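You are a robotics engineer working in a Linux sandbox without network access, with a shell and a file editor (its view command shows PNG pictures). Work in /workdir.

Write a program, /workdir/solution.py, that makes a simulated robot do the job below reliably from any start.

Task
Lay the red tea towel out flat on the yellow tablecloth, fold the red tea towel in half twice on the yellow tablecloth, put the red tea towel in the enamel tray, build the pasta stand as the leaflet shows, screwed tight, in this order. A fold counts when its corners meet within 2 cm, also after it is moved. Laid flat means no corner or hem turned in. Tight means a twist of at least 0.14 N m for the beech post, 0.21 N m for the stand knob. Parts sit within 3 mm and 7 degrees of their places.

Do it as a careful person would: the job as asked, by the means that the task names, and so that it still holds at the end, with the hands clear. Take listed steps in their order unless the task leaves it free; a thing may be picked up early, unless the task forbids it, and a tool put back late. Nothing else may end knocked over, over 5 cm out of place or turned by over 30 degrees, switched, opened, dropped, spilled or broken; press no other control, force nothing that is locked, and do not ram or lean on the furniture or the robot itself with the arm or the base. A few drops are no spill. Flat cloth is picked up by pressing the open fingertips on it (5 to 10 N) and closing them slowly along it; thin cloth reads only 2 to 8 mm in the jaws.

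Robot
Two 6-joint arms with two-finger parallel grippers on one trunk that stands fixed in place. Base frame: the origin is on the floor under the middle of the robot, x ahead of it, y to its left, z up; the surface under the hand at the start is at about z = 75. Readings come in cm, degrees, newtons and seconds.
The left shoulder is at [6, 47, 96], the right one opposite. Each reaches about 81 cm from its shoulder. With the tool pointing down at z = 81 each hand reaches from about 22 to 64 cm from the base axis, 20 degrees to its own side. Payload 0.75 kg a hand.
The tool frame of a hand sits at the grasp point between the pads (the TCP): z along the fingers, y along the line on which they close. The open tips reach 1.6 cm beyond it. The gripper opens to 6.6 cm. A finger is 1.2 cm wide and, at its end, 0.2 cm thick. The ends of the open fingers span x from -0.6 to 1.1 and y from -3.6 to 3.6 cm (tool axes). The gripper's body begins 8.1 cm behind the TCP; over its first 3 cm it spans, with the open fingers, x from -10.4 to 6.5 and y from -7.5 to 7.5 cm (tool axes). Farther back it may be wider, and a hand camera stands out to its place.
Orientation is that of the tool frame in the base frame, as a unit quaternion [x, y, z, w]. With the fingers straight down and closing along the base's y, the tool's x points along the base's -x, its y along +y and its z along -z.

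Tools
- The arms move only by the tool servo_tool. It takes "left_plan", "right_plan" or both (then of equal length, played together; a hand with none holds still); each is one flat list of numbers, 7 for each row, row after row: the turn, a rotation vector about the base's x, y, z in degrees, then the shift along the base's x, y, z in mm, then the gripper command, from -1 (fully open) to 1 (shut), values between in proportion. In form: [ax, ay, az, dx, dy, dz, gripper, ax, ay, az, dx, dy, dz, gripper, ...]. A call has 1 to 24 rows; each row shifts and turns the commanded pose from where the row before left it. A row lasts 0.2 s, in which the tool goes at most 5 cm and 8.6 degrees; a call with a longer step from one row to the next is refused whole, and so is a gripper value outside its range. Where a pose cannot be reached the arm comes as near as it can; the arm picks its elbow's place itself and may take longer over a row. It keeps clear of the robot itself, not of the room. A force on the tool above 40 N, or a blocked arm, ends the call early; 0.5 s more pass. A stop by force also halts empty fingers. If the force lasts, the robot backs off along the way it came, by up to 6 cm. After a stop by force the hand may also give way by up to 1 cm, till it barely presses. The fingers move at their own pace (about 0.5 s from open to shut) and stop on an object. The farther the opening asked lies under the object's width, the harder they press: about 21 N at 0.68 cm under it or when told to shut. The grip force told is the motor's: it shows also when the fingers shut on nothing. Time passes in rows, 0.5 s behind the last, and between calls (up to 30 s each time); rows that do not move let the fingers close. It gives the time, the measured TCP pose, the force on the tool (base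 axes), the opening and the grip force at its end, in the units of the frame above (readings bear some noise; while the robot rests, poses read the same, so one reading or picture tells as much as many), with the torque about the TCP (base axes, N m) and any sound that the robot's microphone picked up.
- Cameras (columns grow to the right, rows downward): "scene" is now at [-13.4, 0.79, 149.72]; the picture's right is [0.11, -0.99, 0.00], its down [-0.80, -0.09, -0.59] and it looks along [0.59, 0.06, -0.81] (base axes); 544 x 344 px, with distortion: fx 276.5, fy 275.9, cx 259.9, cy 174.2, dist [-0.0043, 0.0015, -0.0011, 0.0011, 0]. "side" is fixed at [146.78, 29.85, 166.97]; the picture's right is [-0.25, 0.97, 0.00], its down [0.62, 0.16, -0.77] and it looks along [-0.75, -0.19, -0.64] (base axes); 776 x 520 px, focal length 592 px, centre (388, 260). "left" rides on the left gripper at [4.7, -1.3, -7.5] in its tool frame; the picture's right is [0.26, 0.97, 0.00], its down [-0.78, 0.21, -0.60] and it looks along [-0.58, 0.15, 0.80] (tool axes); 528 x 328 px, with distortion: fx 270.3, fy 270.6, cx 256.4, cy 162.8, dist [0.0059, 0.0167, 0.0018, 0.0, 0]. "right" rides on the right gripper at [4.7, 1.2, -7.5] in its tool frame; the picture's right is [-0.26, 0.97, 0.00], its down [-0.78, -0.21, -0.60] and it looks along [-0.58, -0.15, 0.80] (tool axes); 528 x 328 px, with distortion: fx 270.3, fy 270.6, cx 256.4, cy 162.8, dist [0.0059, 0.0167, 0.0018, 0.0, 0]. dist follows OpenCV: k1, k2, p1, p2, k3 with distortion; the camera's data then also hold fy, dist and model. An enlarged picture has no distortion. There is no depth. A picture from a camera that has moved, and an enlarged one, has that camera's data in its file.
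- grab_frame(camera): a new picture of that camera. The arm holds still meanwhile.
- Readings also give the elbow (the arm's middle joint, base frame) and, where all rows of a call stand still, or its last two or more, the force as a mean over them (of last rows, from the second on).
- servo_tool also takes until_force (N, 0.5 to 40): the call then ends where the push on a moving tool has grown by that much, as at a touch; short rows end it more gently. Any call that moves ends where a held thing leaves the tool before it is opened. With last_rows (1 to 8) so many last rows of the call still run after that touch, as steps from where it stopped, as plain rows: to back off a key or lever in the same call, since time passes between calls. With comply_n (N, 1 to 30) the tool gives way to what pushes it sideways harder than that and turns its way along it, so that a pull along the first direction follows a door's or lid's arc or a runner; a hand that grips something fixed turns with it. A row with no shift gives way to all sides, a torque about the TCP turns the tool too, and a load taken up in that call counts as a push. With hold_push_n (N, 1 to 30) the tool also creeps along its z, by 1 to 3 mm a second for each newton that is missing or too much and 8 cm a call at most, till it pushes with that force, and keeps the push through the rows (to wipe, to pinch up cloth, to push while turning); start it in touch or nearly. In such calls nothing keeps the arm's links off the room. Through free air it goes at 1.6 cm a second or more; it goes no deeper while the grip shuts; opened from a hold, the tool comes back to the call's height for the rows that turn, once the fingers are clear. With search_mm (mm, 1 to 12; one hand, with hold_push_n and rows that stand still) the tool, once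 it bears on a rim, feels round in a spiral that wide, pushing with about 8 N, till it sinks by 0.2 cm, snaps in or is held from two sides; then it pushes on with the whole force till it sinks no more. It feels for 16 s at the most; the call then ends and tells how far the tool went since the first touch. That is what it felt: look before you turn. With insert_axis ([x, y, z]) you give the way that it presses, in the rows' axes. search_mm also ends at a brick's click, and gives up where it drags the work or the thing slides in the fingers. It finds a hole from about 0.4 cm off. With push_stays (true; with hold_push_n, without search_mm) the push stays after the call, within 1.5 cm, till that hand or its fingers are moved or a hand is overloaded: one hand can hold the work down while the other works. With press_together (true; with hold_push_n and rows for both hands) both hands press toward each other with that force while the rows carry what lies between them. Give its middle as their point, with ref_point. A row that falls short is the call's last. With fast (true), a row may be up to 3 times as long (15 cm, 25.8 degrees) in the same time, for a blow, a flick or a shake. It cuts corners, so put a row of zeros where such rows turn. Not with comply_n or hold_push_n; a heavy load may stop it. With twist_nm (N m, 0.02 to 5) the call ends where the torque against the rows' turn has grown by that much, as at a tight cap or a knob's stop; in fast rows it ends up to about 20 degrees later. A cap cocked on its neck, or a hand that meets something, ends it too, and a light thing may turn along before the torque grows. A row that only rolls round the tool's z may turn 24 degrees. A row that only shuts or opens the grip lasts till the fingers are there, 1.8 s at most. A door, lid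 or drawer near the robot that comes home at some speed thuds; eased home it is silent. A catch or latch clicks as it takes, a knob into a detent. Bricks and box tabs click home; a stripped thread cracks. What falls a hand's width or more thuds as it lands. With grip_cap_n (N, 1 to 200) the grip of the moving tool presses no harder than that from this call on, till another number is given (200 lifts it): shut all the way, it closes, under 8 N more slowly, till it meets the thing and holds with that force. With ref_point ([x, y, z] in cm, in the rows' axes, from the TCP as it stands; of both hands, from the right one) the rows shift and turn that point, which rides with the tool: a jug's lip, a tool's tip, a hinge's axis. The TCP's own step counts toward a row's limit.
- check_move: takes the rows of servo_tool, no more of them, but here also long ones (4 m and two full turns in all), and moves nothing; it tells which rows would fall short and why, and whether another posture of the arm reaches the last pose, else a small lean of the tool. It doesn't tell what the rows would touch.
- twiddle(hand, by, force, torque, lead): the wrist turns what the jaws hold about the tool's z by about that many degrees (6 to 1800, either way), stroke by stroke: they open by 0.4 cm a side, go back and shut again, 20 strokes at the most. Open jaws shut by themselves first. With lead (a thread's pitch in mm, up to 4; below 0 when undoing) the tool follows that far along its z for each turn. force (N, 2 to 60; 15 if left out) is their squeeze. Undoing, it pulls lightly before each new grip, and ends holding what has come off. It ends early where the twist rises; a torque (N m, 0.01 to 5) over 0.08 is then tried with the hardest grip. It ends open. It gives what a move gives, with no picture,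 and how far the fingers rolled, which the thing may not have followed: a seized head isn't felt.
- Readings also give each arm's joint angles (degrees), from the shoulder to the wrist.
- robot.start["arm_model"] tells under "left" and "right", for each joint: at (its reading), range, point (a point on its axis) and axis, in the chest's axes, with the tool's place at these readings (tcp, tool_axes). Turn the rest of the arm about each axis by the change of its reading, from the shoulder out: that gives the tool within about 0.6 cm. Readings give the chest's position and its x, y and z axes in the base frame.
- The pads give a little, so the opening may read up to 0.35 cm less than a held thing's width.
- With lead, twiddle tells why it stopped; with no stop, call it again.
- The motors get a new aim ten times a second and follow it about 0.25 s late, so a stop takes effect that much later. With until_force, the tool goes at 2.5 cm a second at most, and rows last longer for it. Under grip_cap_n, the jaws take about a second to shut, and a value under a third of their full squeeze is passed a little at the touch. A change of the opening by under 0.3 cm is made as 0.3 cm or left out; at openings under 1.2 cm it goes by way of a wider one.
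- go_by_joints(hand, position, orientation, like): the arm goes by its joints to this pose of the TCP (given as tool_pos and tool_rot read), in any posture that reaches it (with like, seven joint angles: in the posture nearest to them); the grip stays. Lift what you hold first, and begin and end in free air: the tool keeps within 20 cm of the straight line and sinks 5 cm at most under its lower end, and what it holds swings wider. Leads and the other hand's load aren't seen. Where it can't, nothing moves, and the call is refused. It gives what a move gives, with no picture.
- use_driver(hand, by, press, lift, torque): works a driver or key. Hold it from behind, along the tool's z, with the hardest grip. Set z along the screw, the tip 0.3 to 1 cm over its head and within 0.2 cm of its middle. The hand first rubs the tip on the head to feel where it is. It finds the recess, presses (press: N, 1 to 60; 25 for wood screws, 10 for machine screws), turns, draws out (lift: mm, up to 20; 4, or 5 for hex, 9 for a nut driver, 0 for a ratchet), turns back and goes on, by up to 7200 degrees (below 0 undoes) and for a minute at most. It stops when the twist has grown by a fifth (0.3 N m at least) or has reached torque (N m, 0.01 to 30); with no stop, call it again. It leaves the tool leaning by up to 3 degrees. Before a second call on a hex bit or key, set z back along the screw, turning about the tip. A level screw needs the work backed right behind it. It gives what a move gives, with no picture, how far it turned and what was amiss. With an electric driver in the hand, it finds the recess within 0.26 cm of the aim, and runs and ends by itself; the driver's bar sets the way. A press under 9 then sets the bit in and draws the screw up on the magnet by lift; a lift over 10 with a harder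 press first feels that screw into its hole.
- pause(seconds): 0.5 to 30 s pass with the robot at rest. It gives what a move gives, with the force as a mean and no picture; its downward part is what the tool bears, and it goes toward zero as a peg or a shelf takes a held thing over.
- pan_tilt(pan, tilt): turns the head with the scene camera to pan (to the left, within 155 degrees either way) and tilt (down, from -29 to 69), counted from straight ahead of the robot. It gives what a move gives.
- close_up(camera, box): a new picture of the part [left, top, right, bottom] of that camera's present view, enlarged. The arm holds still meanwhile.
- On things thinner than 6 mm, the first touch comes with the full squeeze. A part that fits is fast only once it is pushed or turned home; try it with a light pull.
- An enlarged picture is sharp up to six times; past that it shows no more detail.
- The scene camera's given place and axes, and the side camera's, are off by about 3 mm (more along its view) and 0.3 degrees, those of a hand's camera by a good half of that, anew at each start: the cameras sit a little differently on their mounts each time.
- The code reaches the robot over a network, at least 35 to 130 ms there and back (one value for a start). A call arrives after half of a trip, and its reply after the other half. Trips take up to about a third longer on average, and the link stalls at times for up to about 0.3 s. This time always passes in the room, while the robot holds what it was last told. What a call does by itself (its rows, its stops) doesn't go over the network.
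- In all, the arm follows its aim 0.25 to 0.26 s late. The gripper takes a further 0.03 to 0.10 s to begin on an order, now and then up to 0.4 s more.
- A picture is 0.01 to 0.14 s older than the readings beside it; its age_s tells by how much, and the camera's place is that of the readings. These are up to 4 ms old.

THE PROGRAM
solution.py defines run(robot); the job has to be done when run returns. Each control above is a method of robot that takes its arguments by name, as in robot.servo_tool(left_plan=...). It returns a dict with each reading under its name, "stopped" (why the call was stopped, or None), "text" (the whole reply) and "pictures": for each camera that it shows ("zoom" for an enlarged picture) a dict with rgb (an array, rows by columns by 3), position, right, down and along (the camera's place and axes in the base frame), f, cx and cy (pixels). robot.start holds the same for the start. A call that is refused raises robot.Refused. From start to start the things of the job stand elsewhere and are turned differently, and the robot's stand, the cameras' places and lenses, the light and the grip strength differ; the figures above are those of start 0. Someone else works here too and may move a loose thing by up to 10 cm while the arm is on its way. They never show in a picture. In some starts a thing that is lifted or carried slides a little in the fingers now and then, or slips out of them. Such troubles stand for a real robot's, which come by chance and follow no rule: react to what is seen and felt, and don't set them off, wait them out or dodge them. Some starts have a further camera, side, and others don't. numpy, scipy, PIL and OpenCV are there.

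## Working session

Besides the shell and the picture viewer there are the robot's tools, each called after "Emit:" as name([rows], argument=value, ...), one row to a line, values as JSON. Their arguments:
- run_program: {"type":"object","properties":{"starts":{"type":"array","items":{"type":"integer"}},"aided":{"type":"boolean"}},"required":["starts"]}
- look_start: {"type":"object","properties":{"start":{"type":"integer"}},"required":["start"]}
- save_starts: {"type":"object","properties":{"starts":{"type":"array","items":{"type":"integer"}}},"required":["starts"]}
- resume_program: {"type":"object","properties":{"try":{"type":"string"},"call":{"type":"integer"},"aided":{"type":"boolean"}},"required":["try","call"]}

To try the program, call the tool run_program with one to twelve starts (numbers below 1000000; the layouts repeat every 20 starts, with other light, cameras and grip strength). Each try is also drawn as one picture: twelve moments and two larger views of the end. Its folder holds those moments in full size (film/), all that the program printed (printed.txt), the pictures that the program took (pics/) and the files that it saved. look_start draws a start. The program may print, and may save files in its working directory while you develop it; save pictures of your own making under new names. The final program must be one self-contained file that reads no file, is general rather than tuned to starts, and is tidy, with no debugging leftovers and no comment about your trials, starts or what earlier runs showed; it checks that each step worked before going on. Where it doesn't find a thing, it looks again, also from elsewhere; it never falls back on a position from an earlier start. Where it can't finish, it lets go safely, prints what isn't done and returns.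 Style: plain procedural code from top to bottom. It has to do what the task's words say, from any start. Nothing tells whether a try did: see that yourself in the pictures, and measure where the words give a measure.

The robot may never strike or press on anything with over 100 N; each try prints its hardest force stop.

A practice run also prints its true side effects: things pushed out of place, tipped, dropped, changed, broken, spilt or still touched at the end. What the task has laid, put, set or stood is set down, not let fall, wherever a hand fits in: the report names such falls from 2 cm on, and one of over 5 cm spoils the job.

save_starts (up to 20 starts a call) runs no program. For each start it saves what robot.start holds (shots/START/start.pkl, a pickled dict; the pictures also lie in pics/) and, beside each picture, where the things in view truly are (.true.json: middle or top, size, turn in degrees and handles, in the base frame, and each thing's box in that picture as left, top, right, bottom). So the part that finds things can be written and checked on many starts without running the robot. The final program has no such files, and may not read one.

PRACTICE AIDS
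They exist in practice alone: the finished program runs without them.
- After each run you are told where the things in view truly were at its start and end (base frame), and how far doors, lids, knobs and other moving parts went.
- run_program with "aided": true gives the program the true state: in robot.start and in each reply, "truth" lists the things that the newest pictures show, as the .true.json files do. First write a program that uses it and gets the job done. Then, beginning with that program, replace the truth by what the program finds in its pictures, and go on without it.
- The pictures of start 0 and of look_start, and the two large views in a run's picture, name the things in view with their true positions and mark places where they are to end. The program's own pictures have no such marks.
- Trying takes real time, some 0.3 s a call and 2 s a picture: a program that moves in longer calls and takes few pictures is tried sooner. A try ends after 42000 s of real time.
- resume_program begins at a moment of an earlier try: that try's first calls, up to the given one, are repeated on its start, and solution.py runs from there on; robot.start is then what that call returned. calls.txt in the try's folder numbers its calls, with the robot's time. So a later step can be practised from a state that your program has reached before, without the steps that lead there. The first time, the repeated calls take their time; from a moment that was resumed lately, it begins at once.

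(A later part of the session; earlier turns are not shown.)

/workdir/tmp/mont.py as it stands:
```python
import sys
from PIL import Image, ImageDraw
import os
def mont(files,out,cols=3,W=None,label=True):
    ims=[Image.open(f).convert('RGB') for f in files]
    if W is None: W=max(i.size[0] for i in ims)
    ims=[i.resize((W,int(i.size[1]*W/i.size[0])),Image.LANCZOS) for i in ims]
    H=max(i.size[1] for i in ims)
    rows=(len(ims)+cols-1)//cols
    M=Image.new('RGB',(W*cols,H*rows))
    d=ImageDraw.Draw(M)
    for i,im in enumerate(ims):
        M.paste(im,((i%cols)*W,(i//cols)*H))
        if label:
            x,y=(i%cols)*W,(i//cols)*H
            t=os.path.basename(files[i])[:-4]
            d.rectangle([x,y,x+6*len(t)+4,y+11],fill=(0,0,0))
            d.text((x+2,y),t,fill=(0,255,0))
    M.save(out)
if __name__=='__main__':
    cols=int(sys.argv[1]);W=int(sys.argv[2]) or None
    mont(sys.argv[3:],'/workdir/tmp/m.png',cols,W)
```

View /workdir/tmp/m.png

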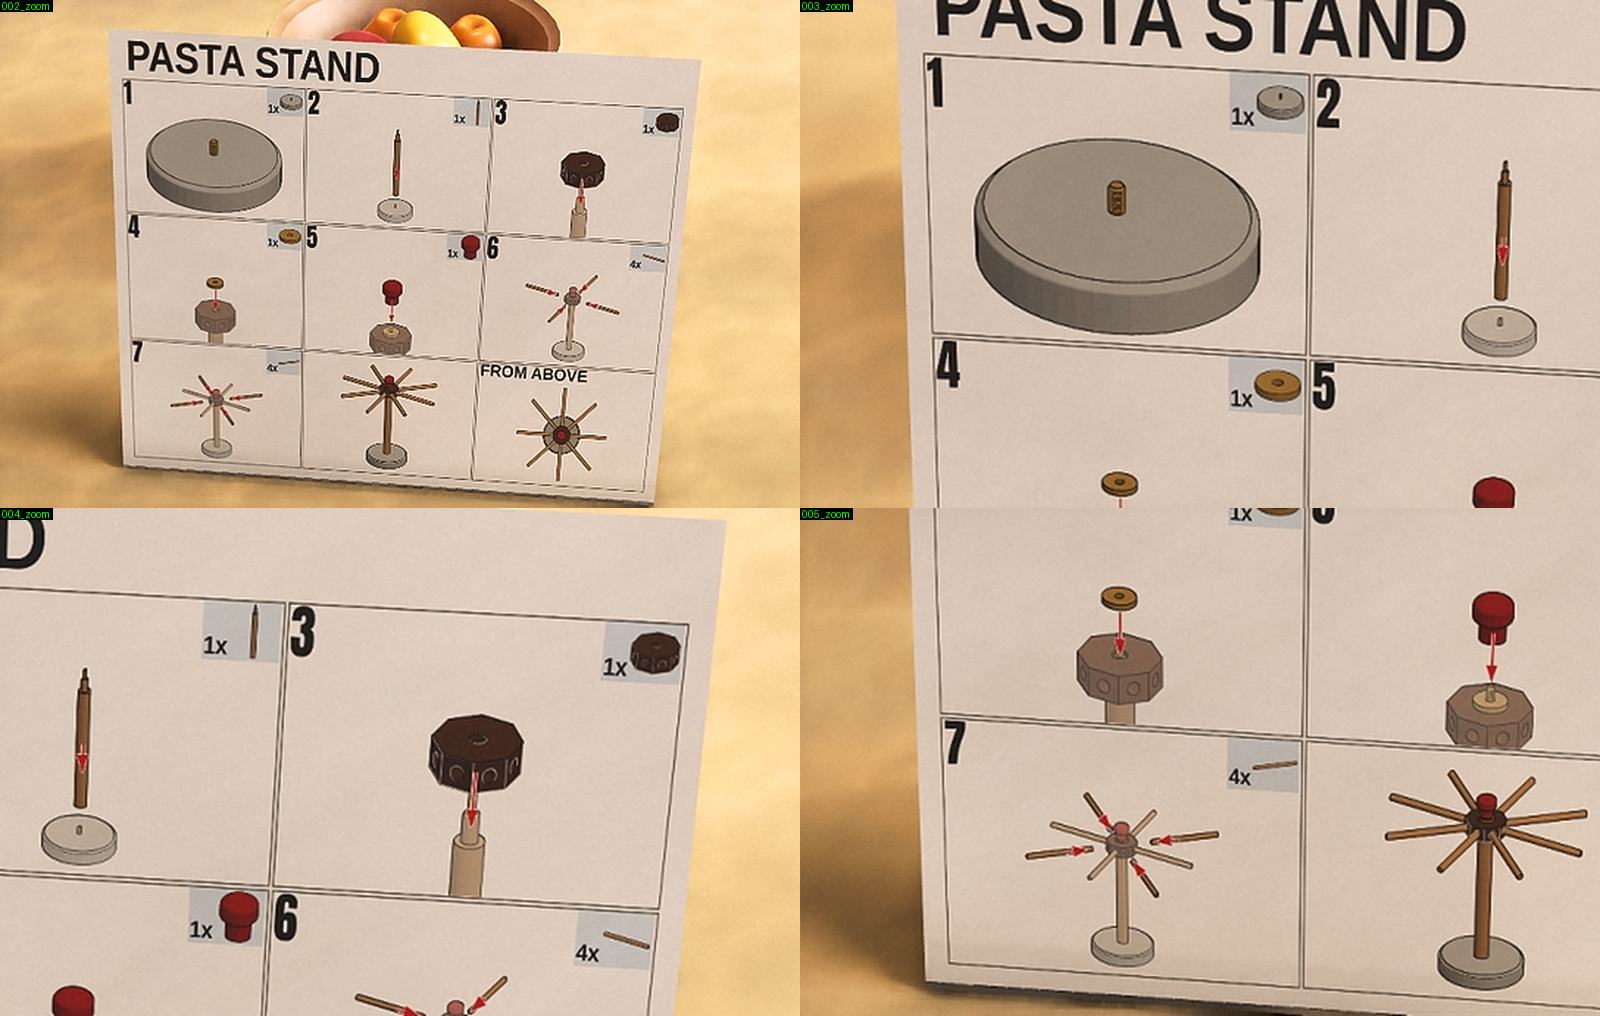

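```bash
cd /workdir; python3 tmp/mont.py 2 800 runs/002_start0/pics/{007,008,009,010,012,014,015,016}*zoom.png
```

```text
(no output)
```

View /workdir/tmp/m.png

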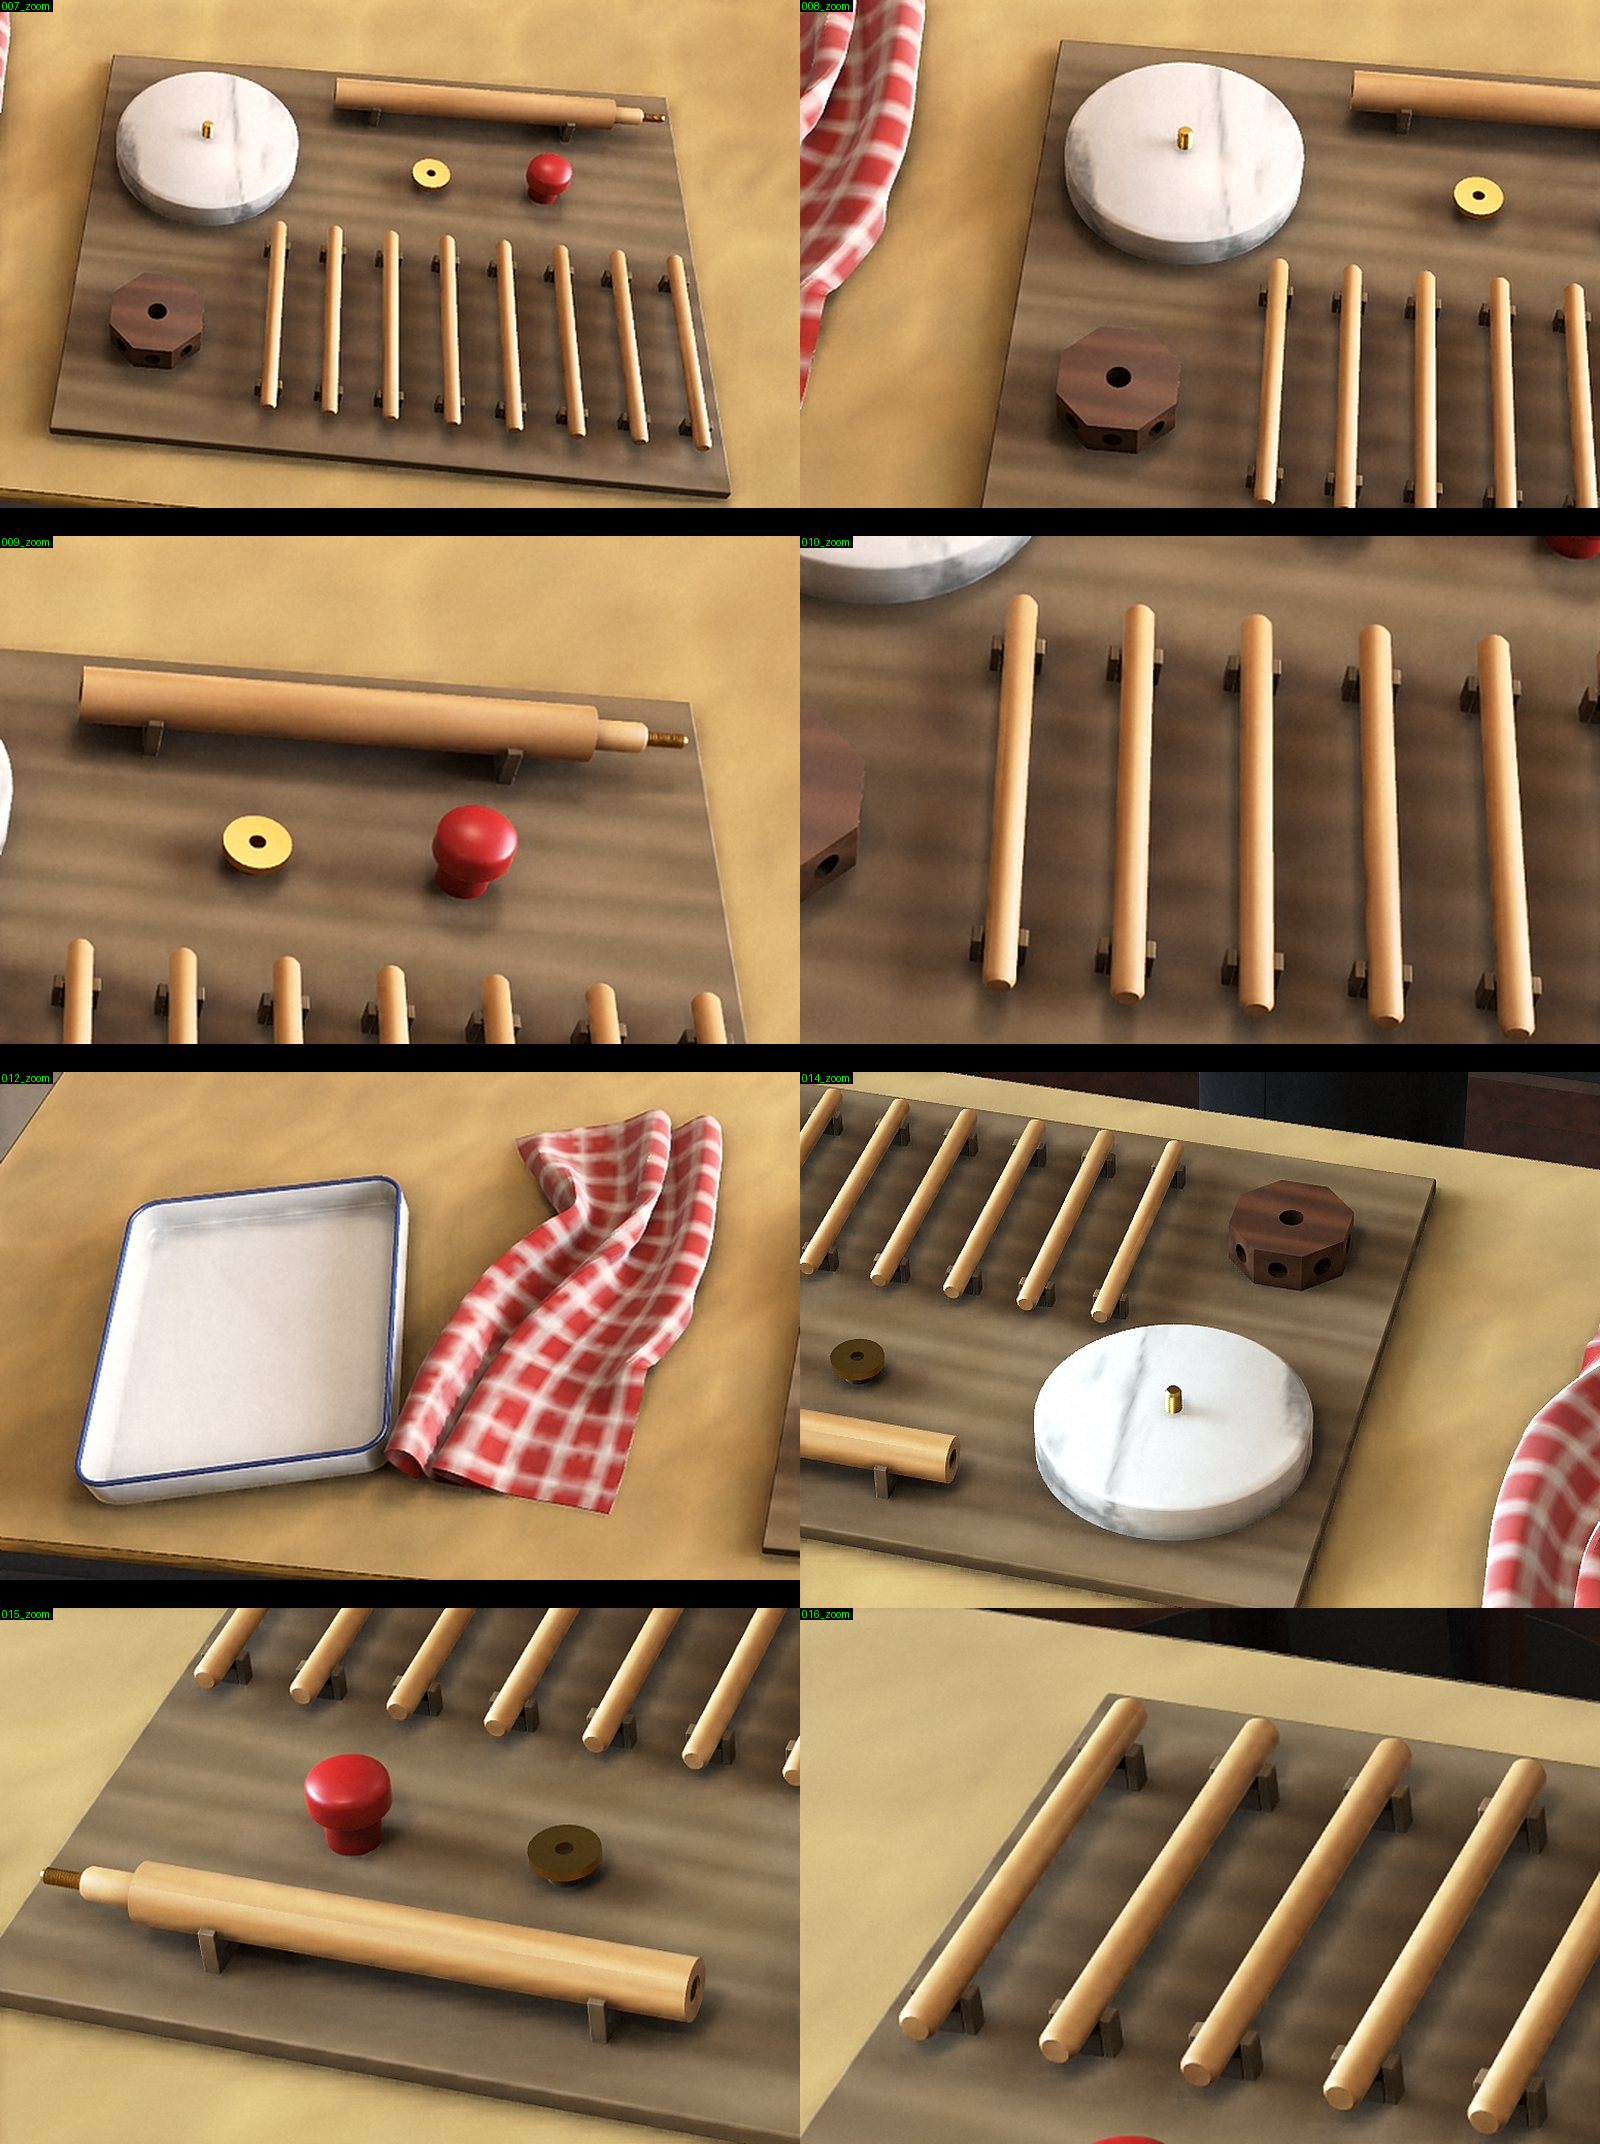

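```bash
cd /workdir; cat > tmp/u.py <<'E'
import json,pickle,numpy as np,cv2,glob,os
from PIL import Image
def load(p):
    p=p[:-4] if p.endswith('.png') else p
    c=json.load(open(p+'.json'))
    for k in('position','right','down','along','dist'):
        if k in c:c[k]=np.array(c[k],float)
    c['rgb']=np.array(Image.open(p+'.png').convert('RGB'))
    return c
def proj(c,P):
    P=np.asarray(P,float);d=P-c['position']
    z=d@c['along'];x=d@c['right']/z;y=d@c['down']/z
    if 'dist' in c:
        k1,k2,p1,p2,k3=c['dist'];r2=x*x+y*y;s=1+k1*r2+k2*r2**2+k3*r2**3
        x,y=x*s+2*p1*x*y+p2*(r2+2*x*x),y*s+p1*(r2+2*y*y)+2*p2*x*y
    return np.stack([c['cx']+c['f']*x,c['cy']+c.get('fy',c['f'])*y],-1)
def top(c,x0,x1,y0,y1,z,s):
    X,Y=np.meshgrid(np.arange(x1,x0,-1/s),np.arange(y1,y0,-1/s),indexing='ij')
    uv=proj(c,np.stack([X,Y,np.full_like(X,z)],-1)).astype(np.float32)
    return cv2.remap(c['rgb'],uv[...,0]-.5,uv[...,1]-.5,cv2.INTER_LINEAR)
def grid(im,x0,x1,y0,y1,s,step=10):
    im=im.copy()
    for x in range(int(np.ceil(x0/step))*step,int(x1),step):
        r=int((x1-x)*s);cv2.line(im,(0,r),(im.shape[1],r),(0,120,255),1);cv2.putText(im,str(x),(2,r-2),0,.4,(0,0,255),1)
    for y in range(int(np.ceil(y0/step))*step,int(y1),step):
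        r=int((y1-y)*s);cv2.line(im,(r,0),(r,im.shape[0]),(0,120,255),1);cv2.putText(im,str(y),(r+2,12),0,.4,(0,0,255),1)
    return im
def show(ims,cols=2,out='/workdir/tmp/m.png',W=None):
    if W: ims=[cv2.resize(i,(W,int(i.shape[0]*W/i.shape[1])),interpolation=cv2.INTER_AREA if W<i.shape[1] else cv2.INTER_LINEAR) for i in ims]
    H=max(i.shape[0] for i in ims);W=max(i.shape[1] for i in ims)
    rows=(len(ims)+cols-1)//cols
    M=np.zeros((H*rows,W*cols,3),np.uint8)
    for k,i in enumerate(ims):
        if i.ndim==2:i=np.dstack([i]*3)
        M[(k//cols)*H:(k//cols)*H+i.shape[0],(k%cols)*W:(k%cols)*W+i.shape[1]]=i
    Image.fromarray(M).save(out)
E
python3 -c "
import sys;sys.path.insert(0,'tmp')
from u import *
ims=[]
for i in (0,4,2,9):
    c=load(f'shots/{i}/pics/000_side.png')
    ims.append(grid(top(c,15,100,-45,80,75,6),15,100,-45,80,6))
show(ims)
"
```

```text
(no output)
```

View /workdir/tmp/m.png

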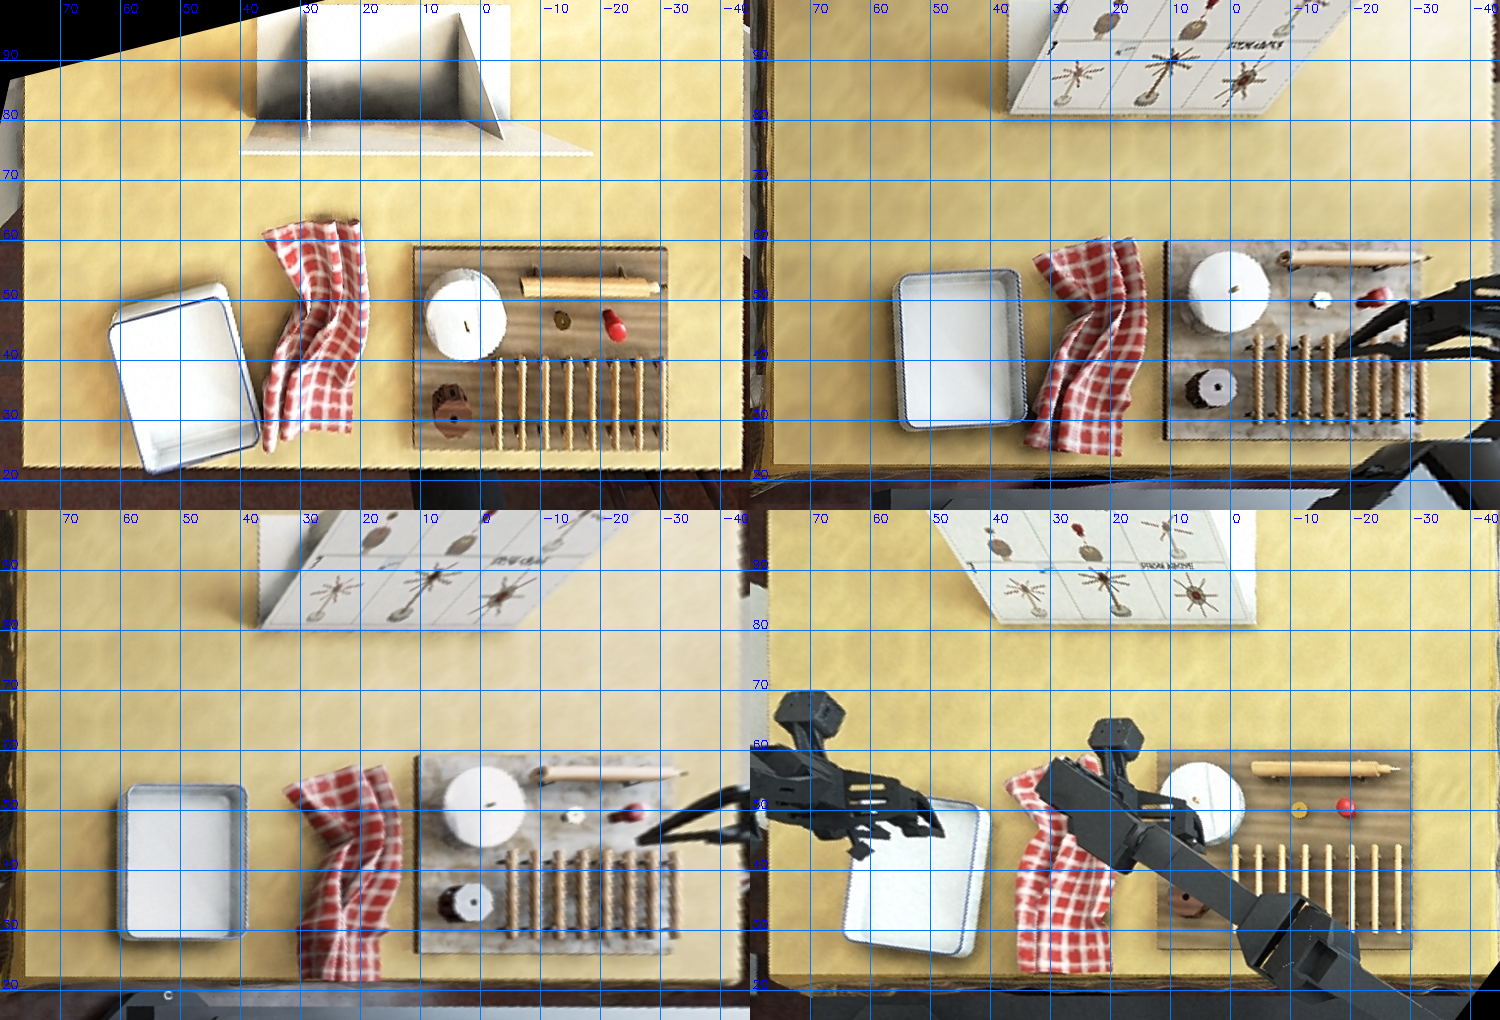

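```bash
cd /workdir; cat > tmp/pnp0.py <<'E'
import sys;sys.path.insert(0,'tmp')
from u import *
from scipy.spatial.transform import Rotation as Ro
from scipy.optimize import least_squares
def pts(o):
    c=np.array(o['centre']);a=np.linspace(0,2*np.pi,48)
    n=o['name'];r=o['size'][0]/2;L=o['size'][2]
    if n=='drying rod': return np.vstack([c+np.c_[np.full(48,s*L/2),r*np.cos(a),r*np.sin(a)] for s in(-1,1)])
    if n=='brass washer': return np.vstack([c+np.c_[r*np.cos(a),r*np.sin(a),np.full(48,s*L/2)] for s in(-1,1)])
    if n=='marble foot': return np.vstack([c+np.c_[r*np.cos(a),r*np.sin(a),np.full(48,s)] for s in(-1.7,.2)])
    if n=='stand knob': return np.vstack([c+np.c_[q*np.cos(a),q*np.sin(a),np.full(48,s)] for s,q in((-1.55,.9),(0,1.5),(1.1,1.5),(1.55,1.1))])
for i in range(10):
  for h in('right','scene'):
    c=load(f'shots/{i}/pics/000_{h}.png');T=json.load(open(f'shots/{i}/pics/000_{h}.true.json'))['things']
    H,W=c['rgb'].shape[:2]
    L=[(pts(o),np.array(o['box'],float)) for o in T if 'size' in o and 'box' in o and pts(o) is not None]
    def cam(p):
        R=Ro.from_rotvec(p[:3],degrees=True);d=dict(c);d['position']=c['position']+p[3:]
        for k in('right','down','along'):d[k]=R.apply(c[k])
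        return d
    def f(p):
        d=cam(p);r=[]
        for P,b in L:
            uv=proj(d,P);bb=np.r_[uv.min(0),uv.max(0)];ok=np.array([b[0]>1,b[1]>1,b[2]<W-2,b[3]<H-2])
            if ok.all(): r+=list((bb-b)[ok])
        return np.array(r+list(p[3:]*.1))
    s=least_squares(f,np.zeros(6),loss='soft_l1')
    print(i,h,len(s.fun),s.x.round(2),np.median(abs(s.fun)).round(2))
E
python3 tmp/pnp0.py
cat > solution.py <<'E'
import numpy as np, time
def run(robot):
    def p(r,t):
        print(t,r['time_s'],r['left_tool_pos'],r['left_tool_rot'],r['left_contact_force'],r['left_moment'],r['left_opening'],r['left_joint angles'],r['stopped'])
    p(robot.start,'start')
    for k in range(3):
        r=robot.servo_tool(left_plan=[0,0,0,0,0,0,-1]); p(r,'zero')
    r=robot.servo_tool(left_plan=[0,0,0,0,0,-25,-1]*8); p(r,'down 20')
    for k in range(3):
        r=robot.servo_tool(left_plan=[0,0,0,0,0,0,-1]); p(r,'zero')
    for k in range(6):
        r=robot.servo_tool(left_plan=[0,0,0,1,0,0,-1]); p(r,'x+1mm')
    for k in range(6):
        r=robot.servo_tool(left_plan=[0,0,0,-1,0,0,-1]); p(r,'x-1mm')
    for k in range(6):
        r=robot.servo_tool(left_plan=[0,0,0,0,0,1,-1]); p(r,'z+1mm')
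    for k in range(6):
        r=robot.servo_tool(left_plan=[0,0,0,0,0,-1,-1]); p(r,'z-1mm')
    for k in range(6):
        r=robot.servo_tool(left_plan=[0,0,0,0,1,0,-1]); p(r,'y+1mm')
    for k in range(6):
        r=robot.servo_tool(left_plan=[0,0,0,0,-1,0,-1]); p(r,'y-1mm')
    r=robot.pause(seconds=2);p(r,'pause');print(r['text'])
    r=robot.servo_tool(left_plan=[0,0,0,0,0,20,-1]*4); p(r,'up 8')
    r=robot.servo_tool(left_plan=[0,0,0,40,0,0,-1]*4); p(r,'x 16')
    r=robot.servo_tool(left_plan=[0,0,0,-40,0,0,-1]*4); p(r,'x -16')
    r=robot.servo_tool(left_plan=[0,0,0,0,0,0,0]*3); p(r,'g0')
    r=robot.servo_tool(left_plan=[0,0,0,0,0,0,0.5]); p(r,'g.5')
    r=robot.servo_tool(left_plan=[0,0,0,0,0,0,1]); p(r,'g1')
    r=robot.grab_frame(camera='left');print(r.keys(),r['text'])
    r=robot.check_move(left_plan=[0,0,0,400,0,0,1]);print(r.keys(),r['text'])
    r=robot.pan_tilt(pan=0,tilt=45);print(r['text'],r['pictures'].keys())
E
```

```text
0 right 23 [ 2.13 -1.38 -0.28 -0.61 -1.07  0.29] 0.5
0 scene 47 [ 0.18 -0.25  0.07 -0.56 -0.49 -0.42] 0.26
1 right 11 [ 19.41   7.03   7.88   4.59 -10.7    2.15] 0.47
1 scene 47 [ 0.37 -0.56 -0.04 -1.12 -0.38 -0.19] 0.23
2 right 19 [ 2.26 -3.2   1.   -0.48 -1.84  0.61] 0.67
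2 scene 47 [-0.5  -0.79  0.19 -1.19  0.22 -0.25] 0.26
3 right 27 [ 0.8  -1.59  2.08 -2.69 -1.97 -0.13] 2.18
3 scene 47 [-0.44 -0.12 -0.22 -0.3   0.83  0.67] 0.2
4 right 43 [-1.75 -1.67 -1.61 -0.21 -0.24 -0.26] 0.48
4 scene 47 [ 0.68  0.02  0.24  0.44 -0.84 -0.14] 0.23
5 right 11 [ 23.14  19.29   9.04  12.19 -15.54   2.43] 1.22
5 scene 47 [-0.86 -0.13 -0.18 -0.16  1.45 -0.18] 0.26
6 right 47 [-0.83 -2.88  4.13 -0.12 -0.41 -0.05] 0.29
6 scene 47 [ 0.12 -0.23  0.19 -0.8  -0.22 -0.07] 0.27
7 right 23 [ 2.14 -2.51  0.21 -1.27 -0.23 -0.09] 0.62
7 scene 47 [ 0.07  0.    0.2  -0.3   0.48  0.41] 0.23
8 right 19 [10.51 -3.2   5.49 -2.34 -5.4   0.83] 0.46
8 scene 47 [ 0.37 -0.63 -0.15 -0.76 -0.18 -0.98] 0.24
9 right 19 [ 2.23 -0.33  0.93 -0.11 -3.23  1.13] 0.32
9 scene 47 [-0.55  0.31 -0.34  0.57  1.55  0.5 ] 0.18
```

Emit:
run_program(starts=[0])

```text
start 0: the program ran to its end; ended at 47 s after 53 calls; force stops 0; side effects: none; picture: runs/003_start0/film.png
truly, at the start (base frame, cm): red tea towel middle [46.5, 27.4, 76.0], its own corners [[29.7, 34.5, 75.1], [28.4, 21.3, 75.1], [63.8, 21.8, 75.1], [61.5, 36.3, 75.1]], 51% lying open; yellow tablecloth top [58.6, 16.1, 75.0], turned -90.0 degrees; towel tray top [39.6, 48.6, 75.4], turned -75.0 degrees; marble foot middle [50.1, 3.1, 77.6], turned -90.0 degrees; walnut hub middle [34.6, 5.1, 77.0], turned -90.0 degrees; brass washer middle [49.1, -12.9, 76.9], turned -90.0 degrees; drying rod middle [36.1, -2.4, 77.1], turned -90.0 degrees; drying rod middle [36.1, -6.2, 77.1], turned -90.0 degrees; drying rod middle [36.1, -10.0, 77.1], turned -90.0 degrees; drying rod middle [36.1, -13.8, 77.1], turned -90.0 degrees; drying rod middle [36.1, -17.6, 77.1], turned -90.0 degrees; drying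 rod middle [36.1, -21.4, 77.1], turned -90.0 degrees; drying rod middle [36.1, -25.2, 77.1], turned -90.0 degrees; drying rod middle [36.1, -29.0, 77.1], turned -90.0 degrees; beech post middle [55.6, -17.8, 77.7], turned 0.0 degrees; stand knob middle [49.1, -20.9, 77.4], turned -90.0 degrees
truly, at the end (base frame, cm): red tea towel middle [46.5, 27.4, 76.0], its own corners [[29.7, 34.5, 75.1], [28.4, 21.3, 75.1], [63.8, 21.8, 75.1], [61.5, 36.3, 75.1]], 51% lying open; yellow tablecloth top [58.6, 16.1, 75.0], turned -90.0 degrees; towel tray top [39.6, 48.6, 75.4], turned -75.0 degrees; marble foot middle [50.1, 3.1, 77.6], turned -90.0 degrees; walnut hub middle [34.6, 5.1, 77.0], turned -90.0 degrees; brass washer middle [49.1, -12.9, 76.9], turned -90.0 degrees; drying rod middle [36.1, -2.4, 77.1], turned -90.0 degrees; drying rod middle [36.1, -6.2, 77.1], turned -90.0 degrees; drying rod middle [36.1, -10.0, 77.1], turned -90.0 degrees; drying rod middle [36.1, -13.8, 77.1], turned -90.0 degrees; drying rod middle [36.1, -17.6, 77.1], turned -90.0 degrees; drying rod middle [36.1, -21.4, 77.1], turned -90.0 degrees; drying rod middle [36.1, -25.2, 77.1], turned -90.0 degrees; drying rod middle [36.1, -29.0, 77.1], turned -90.0 degrees; beech post middle [55.6, -17.8, 77.7], turned 0.0 degrees; stand knob middle [49.1, -20.9, 77.4], turned -90.0 degrees
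, 0.03]
left_opening: 6.59
left_grasp_force: 0.0
left_joint angles: [28.6, 12.5, 0.0, 115.1, 0.1, 53.4, 28.6]
left_elbow: [16.78, 41.12, 124.01]
right_tool_pos: [34.76, -6.68, 101.93]
right_tool_rot: [-0.001, 1.0, -0.006, -0.004]
right_contact_force: [-0.1, 0.6, 0.1]
right_mean force: [0.52, 0.66, 0.34]
right_moment: [-0.03, 0.01, 0.0]
right_opening: 6.59
right_grasp_force: 0.1
right_joint angles: [54.5, 29.5, 0.0, 55.4, 0.1, 96.0, 54.3]
right_elbow: [17.61, -30.81, 119.19]
chest position: [0.0, 0.0, 96.02]
chest axes: [[1.0, 0.0, 0.0], [0.0, 1.0, 0.0], [0.0, 0.0, 1.0]]
head pan, tilt: [6.2, 53.7]
up 8 39.9 [37.31, 29.96, 92.96] [-0.001, 1.0, 0.009, -0.016] [-0.7, -0.5, -3.3] [-0.07, -0.13, -0.02] 6.59 [28.6, 5.9, 0.0, 108.3, 0.0, 67.9, 28.6] None
x 16 41.3 [53.34, 29.37, 93.84] [0.0, 1.0, 0.002, -0.003] [-8.4, 2.2, -2.2] [-0.04, -0.09, 0.03] 6.59 [20.5, 32.2, 0.0, 66.2, -0.1, 82.1, 20.4] None
x -16 42.7 [37.68, 29.6, 93.49] [-0.001, 1.0, 0.007, -0.013] [5.5, -2.1, -0.7] [0.06, 0.08, 0.01] 6.59 [28.7, 6.1, 0.0, 107.0, 0.1, 68.6, 28.7] None
g0 44.1 [37.53, 29.64, 93.5] [0.0, 1.0, 0.007, -0.013] [4.4, -2.1, 0.4] [0.04, 0.05, -0.03] 3.31 [28.8, 5.8, 0.0, 107.3, 0.1, 68.6, 28.8] None
g.5 45.1 [37.53, 29.65, 93.5] [0.0, 1.0, 0.007, -0.013] [3.3, -2.2, -1.2] [-0.04, -0.07, 0.0] 1.69 [28.8, 5.8, 0.0, 107.3, 0.1, 68.6, 28.8] None
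g1 46.1 [37.53, 29.65, 93.5] [0.0, 1.0, 0.007, -0.013] [3.1, -1.1, -0.5] [-0.07, -0.06, -0.01] 0.0 [28.8, 5.8, 0.0, 107.3, 0.1, 68.6, 28.8] None
dict_keys(['stopped', 'text', 'taken', 'pictures']) taken
dict_keys(['stopped', 'text', 'left hand would fall short', 'pictures']) left hand would fall short: row 1 (row 1: the arm is stretched; short by 16.4 cm and 0.0 degrees; no clear posture reaches the last pose from here)
time_s: 47.4
left_tool_pos: [37.53, 29.65, 93.5]
left_tool_rot: [0.0, 1.0, 0.007, -0.013]
left_contact_force: [3.9, -1.0, -0.2]
left_moment: [-0.03, -0.06, 0.03]
left_opening: 0.0
left_grasp_force: 16.3
left_joint angles: [28.8, 5.8, 0.0, 107.3, 0.1, 68.6, 28.8]
left_elbow: [13.91, 42.7, 125.2]
right_tool_pos: [34.76, -6.68, 101.93]
right_tool_rot: [-0.001, 1.0, -0.006, -0.004]
right_contact_force: [1.1, 0.4, 0.2]
right_moment: [-0.03, 0.05, 0.0]
right_opening: 6.59
right_grasp_force: 0.1
right_joint angles: [54.5, 29.5, 0.0, 55.4, 0.1, 96.0, 54.3]
right_elbow: [17.61, -30.81, 119.19]
chest position: [0.0, 0.0, 96.02]
chest axes: [[1.0, 0.0, 0.0], [0.0, 1.0, 0.0], [0.0, 0.0, 1.0]]
head pan, tilt: [0.1, 45.1] dict_keys([])
```

```bash
cd /workdir; head -42 runs/003_start0/printed.txt | cut -c1-170
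```

```text
start 0.0 [37.78, 29.58, 105.87] [0.0, 1.0, 0.002, -0.005] [0.3, -0.1, 1.1] [0.01, 0.0, 0.01] 6.59 [28.7, 1.0, 0.0, 89.0, 0.1, 90.7, 28.6] None
zero 0.8 [37.78, 29.58, 105.87] [0.0, 1.0, 0.002, -0.005] [0.2, -0.8, 1.6] [0.03, 0.09, 0.01] 6.59 [28.7, 1.0, 0.0, 89.0, 0.1, 90.7, 28.6] None
zero 1.6 [37.78, 29.58, 105.87] [0.0, 1.0, 0.002, -0.005] [1.7, -0.1, 0.7] [-0.01, 0.15, -0.04] 6.59 [28.7, 1.0, 0.0, 89.0, 0.1, 90.7, 28.6] None
zero 2.4 [37.78, 29.58, 105.87] [0.0, 1.0, 0.002, -0.005] [0.2, 0.4, 0.4] [-0.01, 0.09, -0.04] 6.59 [28.7, 1.0, 0.0, 89.0, 0.1, 90.7, 28.6] None
down 20 4.6 [37.69, 29.51, 86.75] [0.0, 1.0, -0.002, 0.002] [1.4, 0.7, 2.3] [0.02, 0.13, 0.01] 6.59 [28.9, 11.4, 0.0, 114.3, 0.1, 54.1, 28.7] None
zero 5.4 [37.7, 29.47, 86.64] [0.0, 1.0, -0.002, 0.002] [0.7, -0.4, 3.2] [0.01, 0.14, 0.01] 6.59 [28.9, 11.5, 0.0, 114.3, 0.1, 53.9, 28.7] None
zero 6.2 [37.7, 29.47, 86.64] [0.0, 1.0, -0.002, 0.002] [2.3, -1.9, 2.8] [0.08, 0.15, 0.02] 6.59 [28.9, 11.5, 0.0, 114.3, 0.1, 53.9, 28.7] None
zero 7.0 [37.7, 29.47, 86.64] [0.0, 1.0, -0.002, 0.002] [0.7, -0.4, 2.6] [0.06, 0.14, -0.02] 6.59 [28.9, 11.5, 0.0, 114.3, 0.1, 53.9, 28.7] None
x+1mm 7.8 [37.68, 29.51, 86.56] [0.0, 1.0, -0.001, 0.001] [-0.6, -0.9, 1.0] [0.0, 0.11, 0.04] 6.59 [28.8, 11.7, 0.0, 114.3, 0.1, 53.9, 28.7] None
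x+1mm 8.6 [37.69, 29.54, 86.46] [0.0, 1.0, 0.0, -0.001] [-3.0, 0.4, 1.0] [-0.02, 0.06, 0.07] 6.59 [28.8, 11.9, 0.0, 114.3, 0.1, 53.9, 28.7] None
x+1mm 9.4 [37.68, 29.6, 86.35] [-0.001, 1.0, 0.001, -0.002] [-2.8, 1.5, 1.6] [0.04, 0.08, 0.09] 6.59 [28.7, 12.0, 0.0, 114.3, 0.1, 53.9, 28.7] None
x+1mm 10.2 [37.67, 29.62, 86.25] [-0.001, 1.0, 0.001, -0.004] [-4.2, 1.9, 0.6] [0.0, 0.04, 0.02] 6.59 [28.7, 12.2, 0.0, 114.3, 0.1, 53.9, 28.6] None
x+1mm 11.0 [37.78, 29.61, 86.25] [-0.001, 1.0, 0.001, -0.003] [-3.8, 2.4, 0.7] [-0.02, -0.06, 0.02] 6.59 [28.6, 12.3, 0.0, 114.1, 0.1, 53.9, 28.6] None
x+1mm 11.8 [37.83, 29.71, 86.17] [-0.001, 1.0, 0.002, -0.003] [-5.5, 1.8, 0.7] [0.0, 0.04, 0.02] 6.59 [28.5, 12.5, 0.0, 114.1, 0.1, 53.9, 28.5] None
x-1mm 12.6 [37.83, 29.71, 86.17] [-0.001, 1.0, 0.002, -0.003] [-4.8, 2.3, 0.3] [-0.05, 0.03, 0.05] 6.59 [28.5, 12.5, 0.0, 114.1, 0.1, 53.9, 28.5] None
x-1mm 13.4 [37.85, 29.69, 86.17] [-0.001, 1.0, 0.001, -0.003] [-0.7, -0.3, 1.4] [0.06, 0.16, 0.03] 6.59 [28.5, 12.5, 0.0, 114.1, 0.1, 53.9, 28.5] None
x-1mm 14.2 [37.85, 29.69, 86.17] [-0.001, 1.0, 0.001, -0.003] [0.0, 0.0, 1.6] [0.0, 0.11, 0.05] 6.59 [28.5, 12.5, 0.0, 114.1, 0.1, 53.9, 28.5] None
x-1mm 15.0 [37.85, 29.69, 86.17] [-0.001, 1.0, 0.001, -0.003] [2.0, -1.9, 1.1] [0.03, 0.15, 0.03] 6.59 [28.5, 12.5, 0.0, 114.1, 0.1, 53.9, 28.5] None
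x-1mm 15.8 [37.79, 29.7, 86.06] [-0.001, 1.0, 0.001, -0.003] [2.9, -1.8, 1.7] [0.05, 0.11, -0.01] 6.59 [28.5, 12.5, 0.0, 114.3, 0.1, 53.7, 28.5] None
x-1mm 16.6 [37.79, 29.7, 86.05] [-0.001, 1.0, 0.001, -0.003] [3.2, -1.0, 0.6] [0.04, 0.13, -0.01] 6.59 [28.5, 12.5, 0.0, 114.3, 0.1, 53.7, 28.5] None
z+1mm 17.4 [37.7, 29.73, 86.04] [-0.001, 1.0, 0.002, -0.004] [3.2, -1.3, 1.3] [0.02, 0.08, 0.04] 6.59 [28.6, 12.5, 0.0, 114.4, 0.1, 53.7, 28.5] None
z+1mm 18.2 [37.7, 29.73, 86.04] [-0.001, 1.0, 0.002, -0.004] [2.8, -1.3, 0.2] [-0.09, -0.06, 0.02] 6.59 [28.5, 12.5, 0.0, 114.4, 0.1, 53.7, 28.5] None
z+1mm 19.0 [37.67, 29.75, 86.04] [-0.001, 1.0, 0.002, -0.005] [2.1, -0.5, -1.5] [-0.11, -0.09, 0.0] 6.59 [28.5, 12.5, 0.0, 114.4, 0.1, 53.8, 28.5] None
z+1mm 19.8 [37.59, 29.74, 86.04] [-0.001, 1.0, 0.003, -0.006] [2.7, -0.5, -1.5] [-0.09, -0.11, -0.01] 6.59 [28.6, 12.5, 0.0, 114.4, 0.1, 53.9, 28.6] None
z+1mm 20.6 [37.54, 29.74, 86.04] [-0.001, 1.0, 0.003, -0.008] [2.8, -0.7, -2.2] [-0.08, -0.13, 0.04] 6.59 [28.6, 12.5, 0.0, 114.4, 0.1, 54.1, 28.6] None
z+1mm 21.4 [37.5, 29.78, 86.02] [-0.001, 1.0, 0.004, -0.009] [2.0, 0.3, -1.4] [-0.1, -0.14, 0.05] 6.59 [28.6, 12.5, 0.0, 114.4, 0.1, 54.3, 28.6] None
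z-1mm 22.2 [37.5, 29.78, 86.02] [-0.001, 1.0, 0.004, -0.009] [2.3, -1.2, -1.0] [-0.05, 0.01, 0.03] 6.59 [28.6, 12.5, 0.0, 114.4, 0.1, 54.3, 28.6] None
z-1mm 23.0 [37.5, 29.78, 86.02] [-0.001, 1.0, 0.004, -0.009] [2.3, -1.1, -1.2] [0.02, 0.11, 0.0] 6.59 [28.6, 12.5, 0.0, 114.4, 0.1, 54.3, 28.6] None
z-1mm 23.9 [37.5, 29.77, 86.02] [-0.001, 1.0, 0.004, -0.009] [2.2, 0.1, -0.1] [0.05, 0.15, 0.02] 6.59 [28.7, 12.5, 0.0, 114.4, 0.1, 54.2, 28.6] None
z-1mm 24.7 [37.54, 29.73, 86.02] [-0.001, 1.0, 0.003, -0.007] [1.6, -0.6, 0.3] [0.05, 0.16, 0.0] 6.59 [28.7, 12.5, 0.0, 114.4, 0.1, 54.1, 28.6] None
z-1mm 25.5 [37.61, 29.68, 86.01] [-0.001, 1.0, 0.003, -0.006] [3.2, -1.4, 1.6] [0.02, 0.12, 0.01] 6.59 [28.7, 12.5, 0.0, 114.4, 0.1, 53.8, 28.6] None
z-1mm 26.3 [37.56, 29.72, 85.92] [-0.001, 1.0, 0.003, -0.005] [3.4, -1.9, 1.1] [0.05, 0.11, -0.01] 6.59 [28.7, 12.5, 0.0, 114.6, 0.1, 53.6, 28.6] None
y+1mm 27.1 [37.6, 29.7, 85.92] [-0.001, 1.0, 0.002, -0.004] [3.2, -1.2, 0.1] [0.04, 0.14, -0.01] 6.59 [28.7, 12.5, 0.0, 114.6, 0.1, 53.5, 28.6] None
y+1mm 27.9 [37.6, 29.7, 85.92] [-0.001, 1.0, 0.002, -0.004] [2.6, -0.9, 1.7] [0.06, 0.13, 0.01] 6.59 [28.7, 12.5, 0.0, 114.6, 0.1, 53.5, 28.6] None
y+1mm 28.7 [37.55, 29.75, 85.87] [-0.001, 1.0, 0.003, -0.005] [2.7, -1.8, 0.3] [0.07, 0.14, 0.05] 6.59 [28.7, 12.5, 0.0, 114.7, 0.1, 53.5, 28.6] None
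y+1mm 29.5 [37.58, 29.84, 85.87] [-0.001, 1.0, 0.003, -0.005] [2.6, -1.5, 1.2] [0.03, 0.1, 0.08] 6.59 [28.5, 12.5, 0.0, 114.8, 0.1, 53.5, 28.5] None
y+1mm 30.3 [37.52, 29.98, 85.82] [-0.001, 1.0, 0.003, -0.006] [3.1, -2.6, -0.2] [0.07, 0.14, 0.01] 6.59 [28.3, 12.5, 0.0, 114.9, 0.1, 53.4, 28.3] None
y+1mm 31.1 [37.57, 30.08, 85.78] [-0.001, 1.0, 0.003, -0.006] [2.4, -1.6, -0.2] [0.1, 0.1, 0.03] 6.59 [28.2, 12.5, 0.0, 115.0, 0.1, 53.4, 28.1] None
y-1mm 31.9 [37.52, 30.1, 85.74] [-0.001, 1.0, 0.003, -0.007] [2.7, -1.2, 0.1] [0.01, 0.09, 0.03] 6.59 [28.2, 12.5, 0.0, 115.0, 0.1, 53.4, 28.1] None
y-1mm 32.7 [37.53, 30.09, 85.72] [-0.001, 1.0, 0.003, -0.007] [4.1, -2.1, -0.2] [0.06, 0.14, 0.02] 6.59 [28.2, 12.5, 0.0, 115.1, 0.1, 53.4, 28.1] None
y-1mm 33.5 [37.5, 30.05, 85.72] [-0.001, 1.0, 0.003, -0.007] [2.7, -1.1, -0.3] [0.04, 0.15, 0.06] 6.59 [28.2, 12.5, 0.0, 115.1, 0.1, 53.4, 28.2] None
y-1mm 34.3 [37.5, 30.04, 85.72] [-0.001, 1.0, 0.003, -0.007] [1.1, 0.9, 0.7] [0.05, 0.12, -0.01] 6.59 [28.3, 12.5, 0.0, 115.1, 0.1, 53.4, 28.2] None
```

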